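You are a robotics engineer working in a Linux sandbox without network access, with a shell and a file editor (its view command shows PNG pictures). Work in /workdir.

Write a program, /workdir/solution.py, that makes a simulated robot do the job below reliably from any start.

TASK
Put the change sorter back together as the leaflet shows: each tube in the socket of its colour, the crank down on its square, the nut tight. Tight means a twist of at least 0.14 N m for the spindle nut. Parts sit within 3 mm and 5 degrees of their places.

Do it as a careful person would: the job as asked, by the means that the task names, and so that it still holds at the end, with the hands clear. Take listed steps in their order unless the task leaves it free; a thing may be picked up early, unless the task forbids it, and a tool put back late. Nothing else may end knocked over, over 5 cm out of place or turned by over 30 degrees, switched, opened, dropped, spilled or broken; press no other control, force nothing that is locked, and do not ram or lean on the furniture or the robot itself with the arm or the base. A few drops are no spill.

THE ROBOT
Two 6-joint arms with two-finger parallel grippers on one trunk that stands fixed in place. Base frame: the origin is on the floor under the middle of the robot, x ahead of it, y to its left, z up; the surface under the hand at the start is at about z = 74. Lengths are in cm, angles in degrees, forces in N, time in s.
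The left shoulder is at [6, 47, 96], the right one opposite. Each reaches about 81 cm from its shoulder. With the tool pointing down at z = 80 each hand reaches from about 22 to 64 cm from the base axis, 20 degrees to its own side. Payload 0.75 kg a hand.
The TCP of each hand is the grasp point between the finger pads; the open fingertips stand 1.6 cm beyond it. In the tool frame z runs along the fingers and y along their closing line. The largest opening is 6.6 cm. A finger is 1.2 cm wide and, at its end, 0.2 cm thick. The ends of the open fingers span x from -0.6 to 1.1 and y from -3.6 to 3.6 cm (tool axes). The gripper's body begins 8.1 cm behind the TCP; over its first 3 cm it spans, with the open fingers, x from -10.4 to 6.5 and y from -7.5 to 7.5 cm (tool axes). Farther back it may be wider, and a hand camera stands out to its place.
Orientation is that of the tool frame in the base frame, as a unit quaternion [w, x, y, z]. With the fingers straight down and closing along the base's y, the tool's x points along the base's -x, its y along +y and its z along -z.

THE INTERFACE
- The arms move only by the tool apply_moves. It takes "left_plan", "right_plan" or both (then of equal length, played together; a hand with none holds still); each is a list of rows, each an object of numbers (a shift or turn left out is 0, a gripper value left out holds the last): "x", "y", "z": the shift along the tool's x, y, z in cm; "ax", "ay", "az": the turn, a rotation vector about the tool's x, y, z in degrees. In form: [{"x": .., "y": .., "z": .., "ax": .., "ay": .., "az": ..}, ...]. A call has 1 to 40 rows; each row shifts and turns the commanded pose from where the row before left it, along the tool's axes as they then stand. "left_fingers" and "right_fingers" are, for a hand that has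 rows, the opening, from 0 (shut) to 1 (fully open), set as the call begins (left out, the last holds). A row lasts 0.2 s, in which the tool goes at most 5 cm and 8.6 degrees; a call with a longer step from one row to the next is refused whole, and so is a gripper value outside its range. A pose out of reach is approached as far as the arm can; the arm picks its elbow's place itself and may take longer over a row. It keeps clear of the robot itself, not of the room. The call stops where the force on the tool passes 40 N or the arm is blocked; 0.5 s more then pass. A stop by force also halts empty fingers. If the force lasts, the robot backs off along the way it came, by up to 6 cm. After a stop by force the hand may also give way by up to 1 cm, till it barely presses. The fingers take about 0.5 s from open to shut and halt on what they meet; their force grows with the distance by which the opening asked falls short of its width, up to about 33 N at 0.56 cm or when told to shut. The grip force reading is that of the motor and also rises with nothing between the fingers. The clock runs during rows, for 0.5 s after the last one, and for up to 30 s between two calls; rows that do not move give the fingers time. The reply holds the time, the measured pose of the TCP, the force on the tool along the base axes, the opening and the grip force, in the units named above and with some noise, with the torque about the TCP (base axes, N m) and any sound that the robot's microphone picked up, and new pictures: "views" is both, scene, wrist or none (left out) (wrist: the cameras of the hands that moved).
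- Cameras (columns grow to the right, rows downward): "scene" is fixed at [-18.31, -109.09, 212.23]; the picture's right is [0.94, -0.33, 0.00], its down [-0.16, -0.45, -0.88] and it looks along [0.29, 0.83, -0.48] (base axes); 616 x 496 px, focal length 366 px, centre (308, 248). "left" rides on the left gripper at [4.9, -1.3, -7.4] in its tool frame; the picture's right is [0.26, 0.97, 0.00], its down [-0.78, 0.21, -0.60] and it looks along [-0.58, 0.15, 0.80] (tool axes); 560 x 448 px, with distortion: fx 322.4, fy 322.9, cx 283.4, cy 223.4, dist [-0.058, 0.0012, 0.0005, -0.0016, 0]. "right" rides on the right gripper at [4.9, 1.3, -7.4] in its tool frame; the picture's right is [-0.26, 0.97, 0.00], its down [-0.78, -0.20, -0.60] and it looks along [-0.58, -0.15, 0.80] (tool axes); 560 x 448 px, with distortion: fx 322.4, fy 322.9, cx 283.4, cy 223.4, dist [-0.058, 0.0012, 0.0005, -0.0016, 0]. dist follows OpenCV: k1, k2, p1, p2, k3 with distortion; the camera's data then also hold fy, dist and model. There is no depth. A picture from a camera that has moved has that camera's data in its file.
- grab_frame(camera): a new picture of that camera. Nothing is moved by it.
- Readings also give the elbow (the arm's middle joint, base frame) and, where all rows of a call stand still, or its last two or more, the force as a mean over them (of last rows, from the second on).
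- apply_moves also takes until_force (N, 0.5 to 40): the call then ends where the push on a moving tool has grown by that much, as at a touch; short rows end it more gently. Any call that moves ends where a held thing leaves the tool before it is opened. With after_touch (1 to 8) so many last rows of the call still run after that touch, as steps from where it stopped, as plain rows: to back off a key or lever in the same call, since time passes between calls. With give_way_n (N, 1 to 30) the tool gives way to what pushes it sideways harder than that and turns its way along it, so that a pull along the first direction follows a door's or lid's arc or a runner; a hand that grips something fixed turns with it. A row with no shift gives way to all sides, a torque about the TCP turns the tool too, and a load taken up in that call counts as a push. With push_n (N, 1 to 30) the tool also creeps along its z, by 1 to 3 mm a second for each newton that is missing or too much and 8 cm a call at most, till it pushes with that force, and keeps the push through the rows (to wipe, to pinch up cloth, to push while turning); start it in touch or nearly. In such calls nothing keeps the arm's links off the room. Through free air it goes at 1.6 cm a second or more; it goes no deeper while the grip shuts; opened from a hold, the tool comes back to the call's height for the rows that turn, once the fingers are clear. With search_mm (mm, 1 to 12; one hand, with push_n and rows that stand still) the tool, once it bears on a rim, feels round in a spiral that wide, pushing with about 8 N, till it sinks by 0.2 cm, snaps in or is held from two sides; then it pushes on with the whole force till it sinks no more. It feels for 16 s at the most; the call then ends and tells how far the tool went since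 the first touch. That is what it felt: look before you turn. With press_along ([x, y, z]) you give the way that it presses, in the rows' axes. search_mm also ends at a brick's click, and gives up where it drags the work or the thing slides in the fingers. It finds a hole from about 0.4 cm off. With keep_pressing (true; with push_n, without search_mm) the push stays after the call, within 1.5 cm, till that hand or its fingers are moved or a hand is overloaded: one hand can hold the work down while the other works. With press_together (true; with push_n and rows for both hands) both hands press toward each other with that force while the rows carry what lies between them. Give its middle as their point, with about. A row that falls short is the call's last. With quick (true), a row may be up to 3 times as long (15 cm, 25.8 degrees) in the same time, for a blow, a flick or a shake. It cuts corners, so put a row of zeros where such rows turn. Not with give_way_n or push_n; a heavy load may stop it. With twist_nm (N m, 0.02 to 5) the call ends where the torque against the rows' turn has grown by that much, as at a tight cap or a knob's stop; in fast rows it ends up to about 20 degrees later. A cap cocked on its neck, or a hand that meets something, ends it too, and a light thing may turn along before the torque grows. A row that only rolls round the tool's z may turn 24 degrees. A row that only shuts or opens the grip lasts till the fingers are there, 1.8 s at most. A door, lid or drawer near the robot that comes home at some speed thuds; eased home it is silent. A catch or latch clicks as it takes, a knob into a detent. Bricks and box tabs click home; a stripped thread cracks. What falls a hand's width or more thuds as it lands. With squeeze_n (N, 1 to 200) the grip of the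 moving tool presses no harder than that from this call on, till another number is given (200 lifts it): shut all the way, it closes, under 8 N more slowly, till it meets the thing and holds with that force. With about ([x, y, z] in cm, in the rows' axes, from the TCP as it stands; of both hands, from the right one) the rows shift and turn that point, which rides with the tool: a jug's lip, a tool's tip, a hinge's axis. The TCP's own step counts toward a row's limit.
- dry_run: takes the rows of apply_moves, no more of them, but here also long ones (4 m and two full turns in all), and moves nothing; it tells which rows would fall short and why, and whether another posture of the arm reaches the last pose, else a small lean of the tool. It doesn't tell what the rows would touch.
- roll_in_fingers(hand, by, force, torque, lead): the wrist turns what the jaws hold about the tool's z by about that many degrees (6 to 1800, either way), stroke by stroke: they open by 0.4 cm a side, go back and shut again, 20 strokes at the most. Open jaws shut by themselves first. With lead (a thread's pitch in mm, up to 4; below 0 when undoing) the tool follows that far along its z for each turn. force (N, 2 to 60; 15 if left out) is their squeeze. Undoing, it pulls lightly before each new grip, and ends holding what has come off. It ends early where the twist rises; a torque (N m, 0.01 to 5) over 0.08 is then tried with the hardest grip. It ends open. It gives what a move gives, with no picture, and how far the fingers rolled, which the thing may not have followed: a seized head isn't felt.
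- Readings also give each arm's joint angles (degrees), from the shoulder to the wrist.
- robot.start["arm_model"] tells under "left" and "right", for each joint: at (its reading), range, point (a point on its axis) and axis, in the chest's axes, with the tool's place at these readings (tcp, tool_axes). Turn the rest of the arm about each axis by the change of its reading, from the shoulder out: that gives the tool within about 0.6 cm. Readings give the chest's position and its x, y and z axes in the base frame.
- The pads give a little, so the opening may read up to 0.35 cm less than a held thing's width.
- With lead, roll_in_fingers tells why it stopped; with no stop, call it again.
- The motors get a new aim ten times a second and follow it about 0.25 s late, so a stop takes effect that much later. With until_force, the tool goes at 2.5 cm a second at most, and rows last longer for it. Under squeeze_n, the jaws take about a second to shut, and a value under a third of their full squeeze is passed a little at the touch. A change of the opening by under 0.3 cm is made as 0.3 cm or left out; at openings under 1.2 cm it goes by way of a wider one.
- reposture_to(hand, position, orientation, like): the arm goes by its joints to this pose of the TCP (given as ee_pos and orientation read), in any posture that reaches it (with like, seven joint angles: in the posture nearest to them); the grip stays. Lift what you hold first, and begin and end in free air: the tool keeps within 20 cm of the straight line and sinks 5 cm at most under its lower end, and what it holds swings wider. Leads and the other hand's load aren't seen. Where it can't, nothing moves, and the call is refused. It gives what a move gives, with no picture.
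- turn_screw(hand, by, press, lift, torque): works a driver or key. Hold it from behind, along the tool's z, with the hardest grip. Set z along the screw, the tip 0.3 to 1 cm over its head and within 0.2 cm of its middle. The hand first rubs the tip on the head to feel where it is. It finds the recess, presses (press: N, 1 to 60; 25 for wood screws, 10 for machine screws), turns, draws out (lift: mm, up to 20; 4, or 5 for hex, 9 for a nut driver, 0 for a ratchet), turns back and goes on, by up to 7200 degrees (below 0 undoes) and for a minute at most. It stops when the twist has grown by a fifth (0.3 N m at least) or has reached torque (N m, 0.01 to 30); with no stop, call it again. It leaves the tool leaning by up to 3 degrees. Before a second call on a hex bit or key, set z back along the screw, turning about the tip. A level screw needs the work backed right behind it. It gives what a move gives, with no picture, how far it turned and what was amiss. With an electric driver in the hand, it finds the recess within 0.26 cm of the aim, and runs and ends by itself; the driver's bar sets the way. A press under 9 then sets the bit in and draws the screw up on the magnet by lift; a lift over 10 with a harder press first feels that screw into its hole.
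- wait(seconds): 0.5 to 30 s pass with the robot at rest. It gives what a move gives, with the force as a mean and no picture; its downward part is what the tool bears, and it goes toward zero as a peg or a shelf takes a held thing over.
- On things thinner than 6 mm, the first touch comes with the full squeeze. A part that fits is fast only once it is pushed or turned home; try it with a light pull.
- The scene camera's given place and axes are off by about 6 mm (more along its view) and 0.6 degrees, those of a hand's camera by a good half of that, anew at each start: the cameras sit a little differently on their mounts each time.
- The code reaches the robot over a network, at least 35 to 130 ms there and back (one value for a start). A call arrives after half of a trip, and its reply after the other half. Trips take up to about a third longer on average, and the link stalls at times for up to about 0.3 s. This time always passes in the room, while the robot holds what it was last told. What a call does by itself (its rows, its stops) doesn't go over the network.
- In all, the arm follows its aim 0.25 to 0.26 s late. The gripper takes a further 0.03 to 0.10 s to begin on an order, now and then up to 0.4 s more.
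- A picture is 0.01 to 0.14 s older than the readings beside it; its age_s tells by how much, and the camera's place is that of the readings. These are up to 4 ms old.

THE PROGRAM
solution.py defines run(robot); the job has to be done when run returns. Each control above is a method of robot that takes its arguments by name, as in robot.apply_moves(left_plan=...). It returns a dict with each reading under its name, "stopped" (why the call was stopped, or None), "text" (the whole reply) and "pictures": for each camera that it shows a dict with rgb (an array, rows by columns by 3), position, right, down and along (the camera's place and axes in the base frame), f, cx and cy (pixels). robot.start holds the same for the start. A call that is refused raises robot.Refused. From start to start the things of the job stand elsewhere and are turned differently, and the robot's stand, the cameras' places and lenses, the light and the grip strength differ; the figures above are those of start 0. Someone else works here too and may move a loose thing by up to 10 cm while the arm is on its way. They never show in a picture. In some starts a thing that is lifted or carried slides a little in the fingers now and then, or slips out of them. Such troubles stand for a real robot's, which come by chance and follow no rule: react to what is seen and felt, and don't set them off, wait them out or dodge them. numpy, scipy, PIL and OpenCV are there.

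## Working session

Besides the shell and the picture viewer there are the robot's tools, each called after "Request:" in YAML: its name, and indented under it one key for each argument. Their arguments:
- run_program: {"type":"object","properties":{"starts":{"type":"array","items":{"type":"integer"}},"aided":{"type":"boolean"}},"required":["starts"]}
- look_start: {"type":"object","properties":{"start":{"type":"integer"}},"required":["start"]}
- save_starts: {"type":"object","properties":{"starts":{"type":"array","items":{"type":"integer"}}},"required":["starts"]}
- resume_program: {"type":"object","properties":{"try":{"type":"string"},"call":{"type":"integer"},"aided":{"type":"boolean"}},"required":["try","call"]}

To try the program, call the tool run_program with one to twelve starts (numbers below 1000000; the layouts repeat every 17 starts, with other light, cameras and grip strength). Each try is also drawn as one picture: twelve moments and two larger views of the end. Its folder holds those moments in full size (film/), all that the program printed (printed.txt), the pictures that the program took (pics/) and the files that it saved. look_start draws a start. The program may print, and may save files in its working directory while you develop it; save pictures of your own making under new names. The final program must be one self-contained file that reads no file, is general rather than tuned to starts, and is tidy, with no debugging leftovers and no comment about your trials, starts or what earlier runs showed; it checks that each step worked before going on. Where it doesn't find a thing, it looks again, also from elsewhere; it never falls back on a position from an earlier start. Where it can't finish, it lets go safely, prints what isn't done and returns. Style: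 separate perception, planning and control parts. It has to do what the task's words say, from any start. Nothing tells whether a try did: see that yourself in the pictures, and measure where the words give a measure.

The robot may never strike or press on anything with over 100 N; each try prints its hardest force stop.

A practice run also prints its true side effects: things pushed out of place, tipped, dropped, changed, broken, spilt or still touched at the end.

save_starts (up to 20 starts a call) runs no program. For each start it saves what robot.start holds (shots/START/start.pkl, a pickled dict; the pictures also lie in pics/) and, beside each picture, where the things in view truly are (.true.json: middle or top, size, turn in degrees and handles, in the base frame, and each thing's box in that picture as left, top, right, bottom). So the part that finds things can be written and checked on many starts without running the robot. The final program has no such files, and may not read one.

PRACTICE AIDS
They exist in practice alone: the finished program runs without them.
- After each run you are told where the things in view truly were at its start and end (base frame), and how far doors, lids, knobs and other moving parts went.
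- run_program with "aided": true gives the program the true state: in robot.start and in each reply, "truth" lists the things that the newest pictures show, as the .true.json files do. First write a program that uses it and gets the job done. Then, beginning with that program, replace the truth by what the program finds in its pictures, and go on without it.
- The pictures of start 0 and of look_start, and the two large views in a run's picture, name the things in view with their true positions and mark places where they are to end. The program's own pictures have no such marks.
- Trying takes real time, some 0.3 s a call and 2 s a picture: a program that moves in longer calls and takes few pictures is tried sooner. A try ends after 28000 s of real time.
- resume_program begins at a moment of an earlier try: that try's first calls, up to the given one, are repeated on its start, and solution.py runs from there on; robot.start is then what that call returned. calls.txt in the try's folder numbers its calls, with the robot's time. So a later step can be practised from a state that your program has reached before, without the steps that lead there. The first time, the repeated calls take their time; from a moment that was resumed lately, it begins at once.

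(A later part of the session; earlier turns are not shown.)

```bash
cd /workdir; cat dev/rec.py dev/lib.py dev/v2.py dev/crop.py; grep -n "crank" runs/045_start362/log.txt | head -120 | cut -c1-220
```

```text
# ---- dev only: recorder, checkpoints
import pickle as _pk, time as _tm, os as _os, glob as _gl, traceback as _tb, copy as _cp
np.set_printoptions(precision=2,suppress=True,linewidth=200)
class Rec:
    def __init__(s,robot):
        s._r=robot;s.Refused=robot.Refused;s.start=robot.start;s.n=0;s.f=open('rec.pkl','wb');s.t0=_tm.time();s._put('start',{},robot.start)
    def _put(s,name,kw,r):
        r=dict(r);s.clock=r.get('clock',0);s.last=r
        if r.get('pictures'): r['pictures']={k:{**v,'rgb':cv2.imencode('.png',v['rgb'],[cv2.IMWRITE_PNG_COMPRESSION,1])[1]} for k,v in r['pictures'].items()}
        _pk.dump((name,kw,r,_tm.time()-s.t0),s.f);s.f.flush()
    def note(s,tag,x): _pk.dump(('note',tag,x,_tm.time()-s.t0),s.f);s.f.flush()
    def __getattr__(s,name):
        def call(**kw):
            s.n+=1;r=getattr(s._r,name)(**kw);s._put(name,kw,r);return r
        return call
_G={}
def _fmt(x):
    if isinstance(x,np.ndarray) and x.shape==(6,): return '[%.2f %.2f %.2f | %.1f %.1f %.1f]'%(*x[:3],*np.degrees(x[3:]))
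    return '%.2f'%x if isinstance(x,float) else str(x)
def note(*a):
    r=_G['robot'];open('log.txt','a').write('%3d %4.0f '%(r.n,r.clock)+' '.join(map(_fmt,a))+'\n')
def _plain(o,skip=()):
    return {k:v for k,v in o.__dict__.items() if k not in skip}
def _state():
    j=_G['job'];b=j.bench;w=b.world
    return dict(world=_plain(w,['linkages']),errors={h:w.linkages[h].errors for h in HANDS},vision=_plain(b.vision,['world','lenses','log','searches']),
      lenses={h:_plain(b.vision.lenses[h]) for h in HANDS},arms={h:_plain(b.arms[h],['robot','on_reply','nominal','reply']) for h in HANDS},
      bench=_plain(b,['robot','world','vision','arms','pictures']),job=_plain(j,['bench','world']))
def _restore(robot,S):
    class R0: pass
    r0=R0();r0.start=dict(robot.start);r0.start['pictures']={h:dict(f=1,cx=1,cy=1,rgb=np.zeros((2,2,3))) for h in HANDS}
    b=Workbench(r0);j=Assembly(b);b.robot=robot;w=b.world;w.__dict__.update(S['world']);b.vision.__dict__.update(S['vision']);b.__dict__.update(S['bench']);j.__dict__.update(S['job'])
    for h in HANDS: w.linkages[h].errors=S['errors'][h];b.vision.lenses[h].__dict__.update(S['lenses'][h]);b.arms[h].__dict__.update(S['arms'][h]);b.arms[h].robot=robot
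    if isinstance(b.vision.fitted,set): b.vision.fitted={n:w.pose(n,'base') for n in b.vision.fitted}
    return j
def checkpoint(tag):
    r=_G['robot'];_pk.dump(_state(),open('cp_%d.pkl'%r.n,'wb'));note('CHECKPOINT',tag)
_look0=Workbench.look
def _look(self,*hands):
    self.vision.log=[];r=_look0(self,*hands);rb=_G['robot'];w=self.world
    rb.note('look',dict(n=rb.n,state=_state(),log=[(h,n,tuple(s)) for h,n,s in self.vision.log]))
    open('looks.txt','a').write('%3d '%rb.n+' '.join('%s:%s %.2f/%.2f/%.2f%s'%(h[0],n[:4],s.shown,s.edges,s.colours,'' if is_good(s) else '!') for h,n,s in self.vision.log)+'\n')
    return r
Workbench.look=_look
def begin(robot,resume=None):
    robot=_G['robot']=Rec(robot)
    if resume:
        robot.n=resume[1];j=_restore(robot,_pk.load(open(_gl.glob('/workdir/runs/%s*'%resume[0])[0]+'/cp_%d.pkl'%resume[1],'rb')))
    else: j=Assembly(Workbench(robot))
    _G['job']=j;return j
"""dev: loads the src modules into one namespace"""
import os;os.environ['OMP_NUM_THREADS']=os.environ['OPENBLAS_NUM_THREADS']='1'
import glob,sys,time,pickle
sys.path.insert(0,'/workdir/dev')
for _f in sorted(glob.glob('/workdir/src/*.py')): exec(compile(open(_f).read(),_f,'exec'))
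np.set_printoptions(precision=2,suppress=True,linewidth=200)
TRUE={'change sorter base':'base','front shield':'shield','coin rail':'rail','hopper bowl':'bowl','pocket disc':'disc','hand crank':'crank','spindle nut':'nut','shield stand':'stand'}
def true_poses(things):
    out={}
    for t in things:
        n=TRUE.get(t['name'],t['name']);T=shift(*t['centre'][:2],t['foot_top_z'][0])@turn('z',t['yaw'])
        out[n]=T@{'bowl':shift(y=0.45),'crank':shift(x=-0.88)}.get(n,shift())
    if 'shield' in out and 'stand' not in out: out['stand']=out['shield']@shift(z=-.4)
    return out
def layout(s):
    import json
    return true_poses([t for c in ('scene','left','right') for t in json.load(open(f'/workdir/shots/{s%17}/pics/000_{c}.true.json'))['things']])
def records(run):
    d=run if os.path.isdir(str(run)) else glob.glob('/workdir/runs/%s*'%run)[0]
    out=[]
    with open(d+'/rec.pkl','rb') as f:
        while True:
            try: x=pickle.load(f)
            except (EOFError,pickle.UnpicklingError): break
            if x[0]!='note' and x[2].get('pictures'):
                for v in x[2]['pictures'].values(): v['rgb']=cv2.imdecode(v['rgb'],1)
            out.append(x)
    return out
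def montage(ims,cols,path='/workdir/v/a.png',scale=1,labels=None):
    ims=[cv2.resize(i,None,fx=scale,fy=scale,interpolation=cv2.INTER_AREA if scale<1 else cv2.INTER_CUBIC) for i in ims]
    h=max(i.shape[0] for i in ims);w=max(i.shape[1] for i in ims);out=np.zeros((h*-(-len(ims)//cols),w*cols,3),np.uint8)
    for k,i in enumerate(ims):
        y,x=k//cols*h,k%cols*w;out[y:y+i.shape[0],x:x+i.shape[1]]=i[:,:,::-1]
        cv2.putText(out,str(k if labels is None else labels[k]),(x+2,y+14),0,0.5,(0,255,255),1)
    cv2.imwrite(path,out)
def views(run):
    """(hand, reply) of each wrist picture"""
    return [(h,x[2]) for x in records(run) if x[0]!='note' and x[2].get('pictures') for h in x[2]['pictures'] if h!='scene']
def overlay(pic,items,scale=2):
    im=np.clip(pic.image*135,0,255).astype(np.uint8);im=cv2.resize(im,None,fx=scale,fy=scale,interpolation=cv2.INTER_CUBIC)
    for k,(sh,T) in enumerate(items):
        t=trace(sh,T,pic,[x for j,x in enumerate(items) if j!=k])
        for p,w in zip(t.pixels,t.weights): cv2.circle(im,tuple(np.round(((p+0.5)*scale-0.5)*16).astype(int)),10,(255,255,0) if w>.5 else (255,0,255),-1,cv2.LINE_AA,4)
    return im
def overlay_world(world,pic,scale=2): return overlay(pic,[(PARTS[n].shape,world.pose(n,pic.hand+' camera')) for n in world.parts()],scale)
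def plot(series,w=560,h=300,title=''):
    """series: list of (x,y,colour)"""
    X=np.concatenate([s[0] for s in series]);Y=np.concatenate([s[1] for s in series]);im=np.full((h,w,3),255,np.uint8)
    x0,x1,y0,y1=X.min(),X.max()+1e-9,Y.min(),Y.max()+1e-9
    for x,y,c in series:
        P=np.c_[(np.array(x)-x0)/(x1-x0)*(w-20)+10,h-10-(np.array(y)-y0)/(y1-y0)*(h-30)].astype(np.int32)
        cv2.polylines(im,[P],False,c,1)
        for p in P: cv2.circle(im,tuple(map(int,p)),2,c,-1)
    cv2.putText(im,'%s x %.2f..%.2f y %.2f..%.2f'%(title,x0,x1,y0,y1),(30,14),0,.45,(0,0,0),1);return im
def load_job(run,n=None):
    """job as it was after the look at call n (or the last), and that look's pictures"""
    R=records(run);G={'Workbench':type('W',(),{'look':0}),'np':np}
    looks=[(i,x[2]) for i,x in enumerate(R) if x[0]=='note' and x[1]=='look' and (n is None or x[2]['n']<=n)];i,L=looks[-1]
    src=open('/workdir/dev/rec.py').read();src=src[src.index('def _restore'):src.index('def checkpoint')];exec(src,globals())
    reply=[x for x in R[:i] if x[0]=='apply_moves'][-1][2]
    class Rb: start=reply
    j=_restore(Rb,L['state']);pics=[j.bench.vision.develop(h,reply['pictures'][h]) for h in HANDS if h in reply['pictures']];j.bench.pictures=pics
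    return j,pics
def note(*a): print(*[np.r_[x[:3],np.degrees(x[3:])] if isinstance(x,np.ndarray) and x.shape==(6,) else x for x in a])
def checkpoint(*a): pass
from lib import *
# usage: v2.py run n1 n2 ... : pictures of the looks at these calls, with the world overlaid
run=sys.argv[1];ims=[];lab=[]
for n in sys.argv[2:]:
    raw=n.endswith('r');n=int(n.rstrip('r'))
    j,p=load_job(run,n)
    for pic in p: ims.append(overlay(pic,[],1.4) if raw else overlay_world(j.world,pic,1.4));lab.append('%d %s'%(n,pic.hand))
montage(ims,2,labels=lab)
import sys;sys.path.insert(0,'/workdir/dev')
from lib import *
# usage: name half scale run:call ... crops round a part
name,half,sc=sys.argv[1],int(sys.argv[2]),float(sys.argv[3]);ims=[];lab=[]
for a in sys.argv[4:]:
    run,ns=a.split(':')
    for n in ns.split(','):
        j,p=load_job(run,int(n))
        for pic in p:
            if not j.world.knows(name): continue
            T=j.world.pose(name,pic.hand+' camera');c=transform(T,PARTS[name].shape.centre[None])
            if c[0,2]<1: continue
            u,v=pic.lens.project(c)[0].astype(int)
            if not(0<u<560 and 0<v<448): continue
            h=int(half*12/np.linalg.norm(c))
            im=(np.clip(pic.image*.55,0,1)**.75*255).astype(np.uint8);im=cv2.getRectSubPix(im,(2*h,2*h),(float(u),float(v)))
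            ims.append(cv2.resize(im,(int(2*half*sc),)*2,interpolation=cv2.INTER_CUBIC));lab.append('%s %s%s'%(run[-3:],n,pic.hand[0]))
montage(ims,4,labels=lab)
90:232  531 pick crank right 5.10 lean 20 tip 0 disc
91:240  548 grip crank 3.12 3.20 [-0.18 -0.00 0.23 | -0.0 -0.5 0.0]
92:242  551 station crank disc right 2.16 0.00
93:246  565 CHECKPOINT hover crank
94:247  567 aimed crank [-0.17 0.21 1.23 | -3.4 -3.7 -0.2]
95:249  570 landed crank 0 [-0.14 0.14 0.95 | -0.0 2.7 -0.0] 0.15 False
96:253  576 aimed crank [-0.22 0.01 1.19 | -3.6 -3.5 -0.1]
97:255  580 landed crank 1 [-0.02 0.13 0.86 | 0.0 0.2 -0.4] 0.06 False
98:259  586 aimed crank [-0.29 0.12 1.25 | -3.6 -3.4 0.8]
99:261  589 landed crank 2 [-0.23 0.17 0.86 | 0.2 0.3 0.3] 0.06 False
100:265  595 aimed crank [-0.16 0.26 1.39 | -3.6 -3.3 -0.8]
101:267  598 landed crank 3 [-0.30 0.12 0.81 | -0.1 1.2 -0.9] 0.01 False
102:271  604 aimed crank [0.01 0.04 1.30 | -3.5 -3.3 -1.4]
103:273  607 landed crank 4 [0.12 -0.11 0.81 | -0.1 0.6 -1.1] 0.01 False
104:276  612 aimed crank [-0.22 0.05 1.29 | -3.3 -3.5 0.9]
105:278  615 landed crank 5 [-0.20 -0.08 0.82 | -0.2 1.1 1.0] 0.02 False
106:281  620 aimed crank [-0.09 -0.02 1.21 | -3.6 -3.5 -1.8]
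107:283  623 landed crank 6 [-0.13 -0.03 0.85 | 0.0 0.4 -1.7] 0.05 False
108:287  629 aimed crank [-0.04 0.08 1.19 | -3.6 -3.8 -1.3]
109:289  632 landed crank 7 [-0.13 0.07 0.91 | -0.1 3.5 -1.1] 0.11 False
110:291  635 trouble in seat the crank does not go in
111:292  636 trouble the crank does not go in
112:294  638 station crank disc right 2.21 0.00
113:300  658 CHECKPOINT hover crank
114:301  660 aimed crank [-0.11 0.07 1.29 | -3.5 -3.6 0.1]
115:303  664 landed crank 0 [0.03 0.01 0.79 | -0.1 0.7 0.0] -0.01 False
116:307  669 aimed crank [0.02 0.11 1.52 | -3.6 -3.4 0.0]
117:309  672 landed crank 1 [0.02 0.18 0.82 | 0.1 0.5 0.1] 0.02 False
118:313  678 aimed crank [-0.24 0.13 0.97 | -3.6 -3.5 -0.0]
119:315  681 landed crank 2 [-0.01 0.14 0.81 | -0.0 0.6 0.4] 0.01 False
120:318  686 aimed crank [0.00 0.03 1.35 | -3.6 -3.6 -0.2]
121:320  689 landed crank 3 [-0.02 0.02 0.80 | 0.1 0.7 0.0] -0.00 False
122:324  695 aimed crank [-0.24 0.06 1.34 | -3.6 -3.4 0.4]
123:326  698 landed crank 4 [0.17 0.08 0.81 | 0.1 0.3 0.5] 0.01 False
124:329  703 aimed crank [-0.20 0.15 1.28 | -3.7 -3.2 -1.7]
125:331  706 landed crank 5 [-0.07 0.20 0.84 | 0.1 0.5 -1.9] 0.04 False
126:334  711 aimed crank [-0.34 0.15 1.31 | -3.6 -3.5 -1.8]
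127:336  714 landed crank 6 [-0.05 0.16 0.83 | -0.0 0.2 -1.7] 0.03 False
128:340  720 aimed crank [0.10 0.15 1.13 | -3.3 -3.7 -0.3]
129:342  723 landed crank 7 [0.14 0.06 0.81 | -0.0 0.4 -0.1] 0.01 False
130:344  726 trouble in seat the crank does not go in
131:345  727 trouble the crank does not go in
132:347  729 station crank disc right 2.46 0.00
133:351  736 CHECKPOINT hover crank
134:352  738 aimed crank [-0.07 0.14 1.18 | -3.4 -3.8 0.1]
135:354  742 landed crank 0 [-0.06 0.05 0.82 | -0.0 -0.1 0.2] 0.02 False
136:357  746 aimed crank [0.04 0.20 1.28 | -3.6 -3.8 0.2]
137:359  749 landed crank 1 [0.18 0.15 0.81 | -0.0 0.3 0.2] 0.01 False
138:362  754 aimed crank [-0.24 0.17 1.28 | -3.5 -3.4 0.3]
139:364  757 landed crank 2 [-0.17 0.10 0.83 | -0.1 0.5 0.2] 0.03 False
140:368  763 aimed crank [0.12 -0.11 1.43 | -3.4 -3.7 2.2]
141:370  766 landed crank 3 [0.12 -0.19 0.81 | -0.1 0.4 2.2] 0.01 False
142:374  772 aimed crank [-0.10 0.09 1.17 | -3.4 -3.4 3.1]
143:376  775 landed crank 4 [0.02 0.00 0.80 | 0.1 0.6 3.4] 0.00 False
144:380  781 aimed crank [-0.01 0.24 1.40 | -3.4 -3.4 -0.6]
145:382  784 landed crank 5 [0.03 0.16 0.83 | 0.0 2.5 -0.4] 0.03 False
146:385  789 aimed crank [-0.06 0.23 1.40 | -3.6 -3.6 2.6]
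147:387  792 landed crank 6 [-0.01 0.32 0.82 | -0.2 -0.3 2.5] 0.02 False
148:391  798 aimed crank [0.06 0.17 1.07 | -3.5 -3.7 -2.0]
149:393  801 landed crank 7 [-0.00 0.11 0.83 | -0.0 0.0 -2.0] 0.03 False
150:395  803 trouble in seat the crank does not go in
151:396  805 trouble the crank does not go in
152:398  807 station crank disc right 2.45 0.00
153:402  814 CHECKPOINT hover crank
154:404  817 aimed crank [0.23 0.05 0.94 | -3.6 -3.8 0.2]
155:406  820 landed crank 0 [-0.03 0.14 0.84 | 0.0 0.8 0.0] 0.04 False
158:411  826 station crank disc right 4.90 0.00
159:415  836 CHECKPOINT hover crank
162:418  839 station crank disc right 4.82 0.00
163:422  849 CHECKPOINT hover crank
166:425  852 station crank disc right 4.87 0.00
167:429  862 CHECKPOINT hover crank
170:432  866 station crank disc right 4.88 0.00
171:436  876 CHECKPOINT hover crank
174:439  879 station crank disc right 5.10 0.00
175:443  889 CHECKPOINT hover crank
178:446  892 station crank disc right 4.93 0.00
179:450  902 CHECKPOINT hover crank
182:453  905 station crank disc right 4.94 0.00
183:458  920 CHECKPOINT hover crank
186:461  924 station crank disc right 5.42 0.00
188:465  928 lose crank
189:474  978 found crank table [ 57.41 -10.36   2.67] z [-0.41 -0.11 -0.9 ] yaw -168.92 1.51
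192:482 1012 DEFEAT crank the crank could not be fitted
193:486 1022 UNDONE ['crank', 'nut']
```

```bash
cd /workdir; sed -n 78,90p runs/045_start362/log.txt | cut -c1-200; sed -n 154,192p runs/045_start362/log.txt | cut -c1-200; awk '$1>=222 && $1<=262' runs/045_start362/looks.txt | cut -c1-420; python3 dev/crop.py crank 110 2 045_start362:231,246,249,255,303
```

```text
205  472 CHECKPOINT done bowl
205  472 pick disc right 2.21 lean 25 tip 0 base
212  486 grip disc 3.19 3.05 [-0.14 -0.00 -0.05 | -0.0 -0.2 0.0]
214  489 station disc base right 1.16 0.00
220  511 CHECKPOINT hover disc
222  514 aimed disc [0.24 -0.07 7.62 | -0.1 -0.5 -0.1]
224  517 landed disc 0 [-0.12 -0.08 5.85 | 0.0 1.9 -0.1] -0.97 True
226  520 lower disc [-0.54 -0.06 3.56 | 0.2 -1.0 -0.2]
228  524 lower disc [-0.57 0.01 1.36 | 0.2 0.7 -0.2]
229  526 home disc [-0.19 -0.05 1.18 | -0.0 -0.2 0.0]
232  531 released disc True [-0.05 -0.05 0.10 | -0.3 -0.3 -0.0] True
232  531 CHECKPOINT done disc
232  531 pick crank right 5.10 lean 20 tip 0 disc
404  817 aimed crank [0.23 0.05 0.94 | -3.6 -3.8 0.2]
406  820 landed crank 0 [-0.03 0.14 0.84 | 0.0 0.8 0.0] 0.04 False
408  823 trouble in seat the right hand cannot reach far enough
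409  825 trouble the right hand cannot reach far enough
411  826 station crank disc right 4.90 0.00
415  836 CHECKPOINT hover crank
415  836 trouble in seat the right hand cannot reach far enough
416  838 trouble the right hand cannot reach far enough
418  839 station crank disc right 4.82 0.00
422  849 CHECKPOINT hover crank
422  849 trouble in seat the right hand cannot reach far enough
423  851 trouble the right hand cannot reach far enough
425  852 station crank disc right 4.87 0.00
429  862 CHECKPOINT hover crank
429  862 trouble in seat the right hand cannot reach far enough
430  864 trouble the right hand cannot reach far enough
432  866 station crank disc right 4.88 0.00
436  876 CHECKPOINT hover crank
436  876 trouble in seat the right hand cannot reach far enough
437  877 trouble the right hand cannot reach far enough
439  879 station crank disc right 5.10 0.00
443  889 CHECKPOINT hover crank
443  889 trouble in seat the right hand cannot reach far enough
444  890 trouble the right hand cannot reach far enough
446  892 station crank disc right 4.93 0.00
450  902 CHECKPOINT hover crank
450  902 trouble in seat the right hand cannot reach far enough
451  903 trouble the right hand cannot reach far enough
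453  905 station crank disc right 4.94 0.00
458  920 CHECKPOINT hover crank
458  920 trouble in seat the right hand cannot reach far enough
459  922 trouble the right hand cannot reach far enough
461  924 station crank disc right 5.42 0.00
463  927 trouble the right arm was stopped (stopped in row 6 (right hand): the held thing left the tool; the commanded pose is now the measured one)
465  928 lose crank
474  978 found crank table [ 57.41 -10.36   2.67] z [-0.41 -0.11 -0.9 ] yaw -168.92 1.51
476 1004 trouble there is no grasp for it
480 1010 trouble there is no grasp for it
482 1012 DEFEAT crank the crank could not be fitted
224 l:base 0.62/0.62/0.20! l:bowl 0.86/0.75/0.56 l:disc 0.97/0.68/0.37 l:rail 0.48/0.57/0.94 l:dime 0.44/0.91/0.04! l:penn 0.25/0.83/0.00! l:stan 0.16/0.70/0.60 r:disc 0.72/0.58/1.00 r:stan 0.90/0.75/0.94
226 l:base 0.62/0.61/0.14! l:bowl 0.62/0.73/0.79 l:disc 0.74/0.67/0.36 l:rail 0.48/0.57/0.96 l:dime 0.44/0.90/0.03! l:penn 0.25/0.83/0.00! l:stan 0.16/0.71/0.59 r:bowl 0.26/0.68/0.93 r:disc 0.70/0.54/0.82 r:stan 0.89/0.76/0.93
228 l:base 0.63/0.62/0.22! l:bowl 0.78/0.74/0.65 l:disc 0.19/0.48/0.40! l:rail 0.48/0.58/0.97 l:dime 0.44/0.91/0.07! l:penn 0.25/0.82/0.00! l:stan 0.16/0.72/0.61 r:bowl 0.30/0.62/0.90 r:disc 0.64/0.37/0.82! r:stan 0.81/0.75/0.93
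232 l:base 0.61/0.61/0.27 l:bowl 0.82/0.76/0.72 l:disc 0.32/0.49/0.46 l:rail 0.48/0.59/0.95 l:dime 0.44/0.92/0.04! l:penn 0.24/0.88/0.00! l:stan 0.16/0.72/0.58 r:bowl 0.46/0.82/0.97 r:disc 0.63/0.45/0.87 r:stan 0.89/0.75/0.95
234 r:cran 0.83/0.74/1.00
236 r:cran 0.83/0.71/1.00
242 r:cran 0.78/0.69/0.97
244 l:base 0.61/0.63/0.16! l:bowl 0.83/0.75/0.70 l:disc 0.31/0.49/0.38! l:rail 0.48/0.58/0.95 l:dime 0.44/0.91/0.02! l:penn 0.25/0.87/0.00! l:stan 0.16/0.72/0.59 l:cran 0.87/0.63/0.16! r:bowl 0.24/0.81/0.94 r:disc 0.36/0.53/0.70 r:stan 0.99/0.76/0.96 r:cran 0.78/0.56/1.00
246 l:base 0.61/0.64/0.23! l:bowl 0.84/0.75/0.66 l:disc 0.31/0.49/0.40! l:rail 0.48/0.59/0.95 l:dime 0.44/0.91/0.06! l:penn 0.25/0.86/0.00! l:stan 0.16/0.71/0.61 l:cran 0.75/0.62/0.14! r:bowl 0.28/0.71/0.82 r:disc 0.33/0.51/0.57 r:stan 0.94/0.75/0.93 r:cran 0.78/0.55/0.95
249 l:base 0.61/0.62/0.22! l:bowl 0.84/0.75/0.65 l:disc 0.31/0.46/0.42! l:rail 0.48/0.59/0.95 l:dime 0.44/0.92/0.06! l:penn 0.25/0.87/0.00! l:stan 0.16/0.71/0.61 l:cran 0.79/0.66/0.24! r:bowl 0.27/0.71/0.93 r:disc 0.34/0.44/0.48! r:stan 0.93/0.74/0.93 r:cran 0.75/0.55/0.77
251 l:base 0.61/0.60/0.21! l:bowl 0.84/0.74/0.64 l:disc 0.31/0.46/0.45! l:rail 0.48/0.58/0.95 l:dime 0.44/0.91/0.05! l:penn 0.25/0.86/0.00! l:stan 0.16/0.71/0.61 l:cran 0.77/0.67/0.20! r:bowl 0.26/0.70/0.93 r:disc 0.33/0.56/0.49 r:stan 0.93/0.74/0.93 r:cran 0.76/0.58/0.99
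255 l:base 0.61/0.60/0.16! l:bowl 0.84/0.74/0.62 l:disc 0.20/0.44/0.37! l:rail 0.48/0.59/0.96 l:dime 0.44/0.92/0.04! l:penn 0.25/0.85/0.00! l:stan 0.16/0.71/0.61 l:cran 0.74/0.71/0.15! r:bowl 0.26/0.72/0.89 r:disc 0.33/0.52/0.46 r:rail 0.13/0.65/0.60 r:stan 0.93/0.74/0.94 r:cran 0.75/0.56/0.80
257 l:base 0.61/0.61/0.20! l:bowl 0.84/0.75/0.64 l:disc 0.31/0.48/0.47 l:rail 0.48/0.58/0.96 l:dime 0.44/0.91/0.05! l:penn 0.25/0.85/0.00! l:stan 0.16/0.71/0.61 l:cran 0.77/0.66/0.15! r:bowl 0.26/0.74/0.88 r:disc 0.34/0.47/0.51 r:stan 0.95/0.75/0.94 r:cran 0.76/0.55/0.98
261 l:base 0.61/0.61/0.22! l:bowl 0.84/0.74/0.64 l:disc 0.20/0.47/0.42! l:rail 0.48/0.58/0.95 l:dime 0.44/0.91/0.01! l:penn 0.25/0.86/0.00! l:stan 0.16/0.71/0.60 l:cran 0.79/0.72/0.26 r:bowl 0.26/0.72/0.93 r:disc 0.36/0.53/0.46 r:stan 0.93/0.74/0.94 r:cran 0.76/0.55/0.87
```

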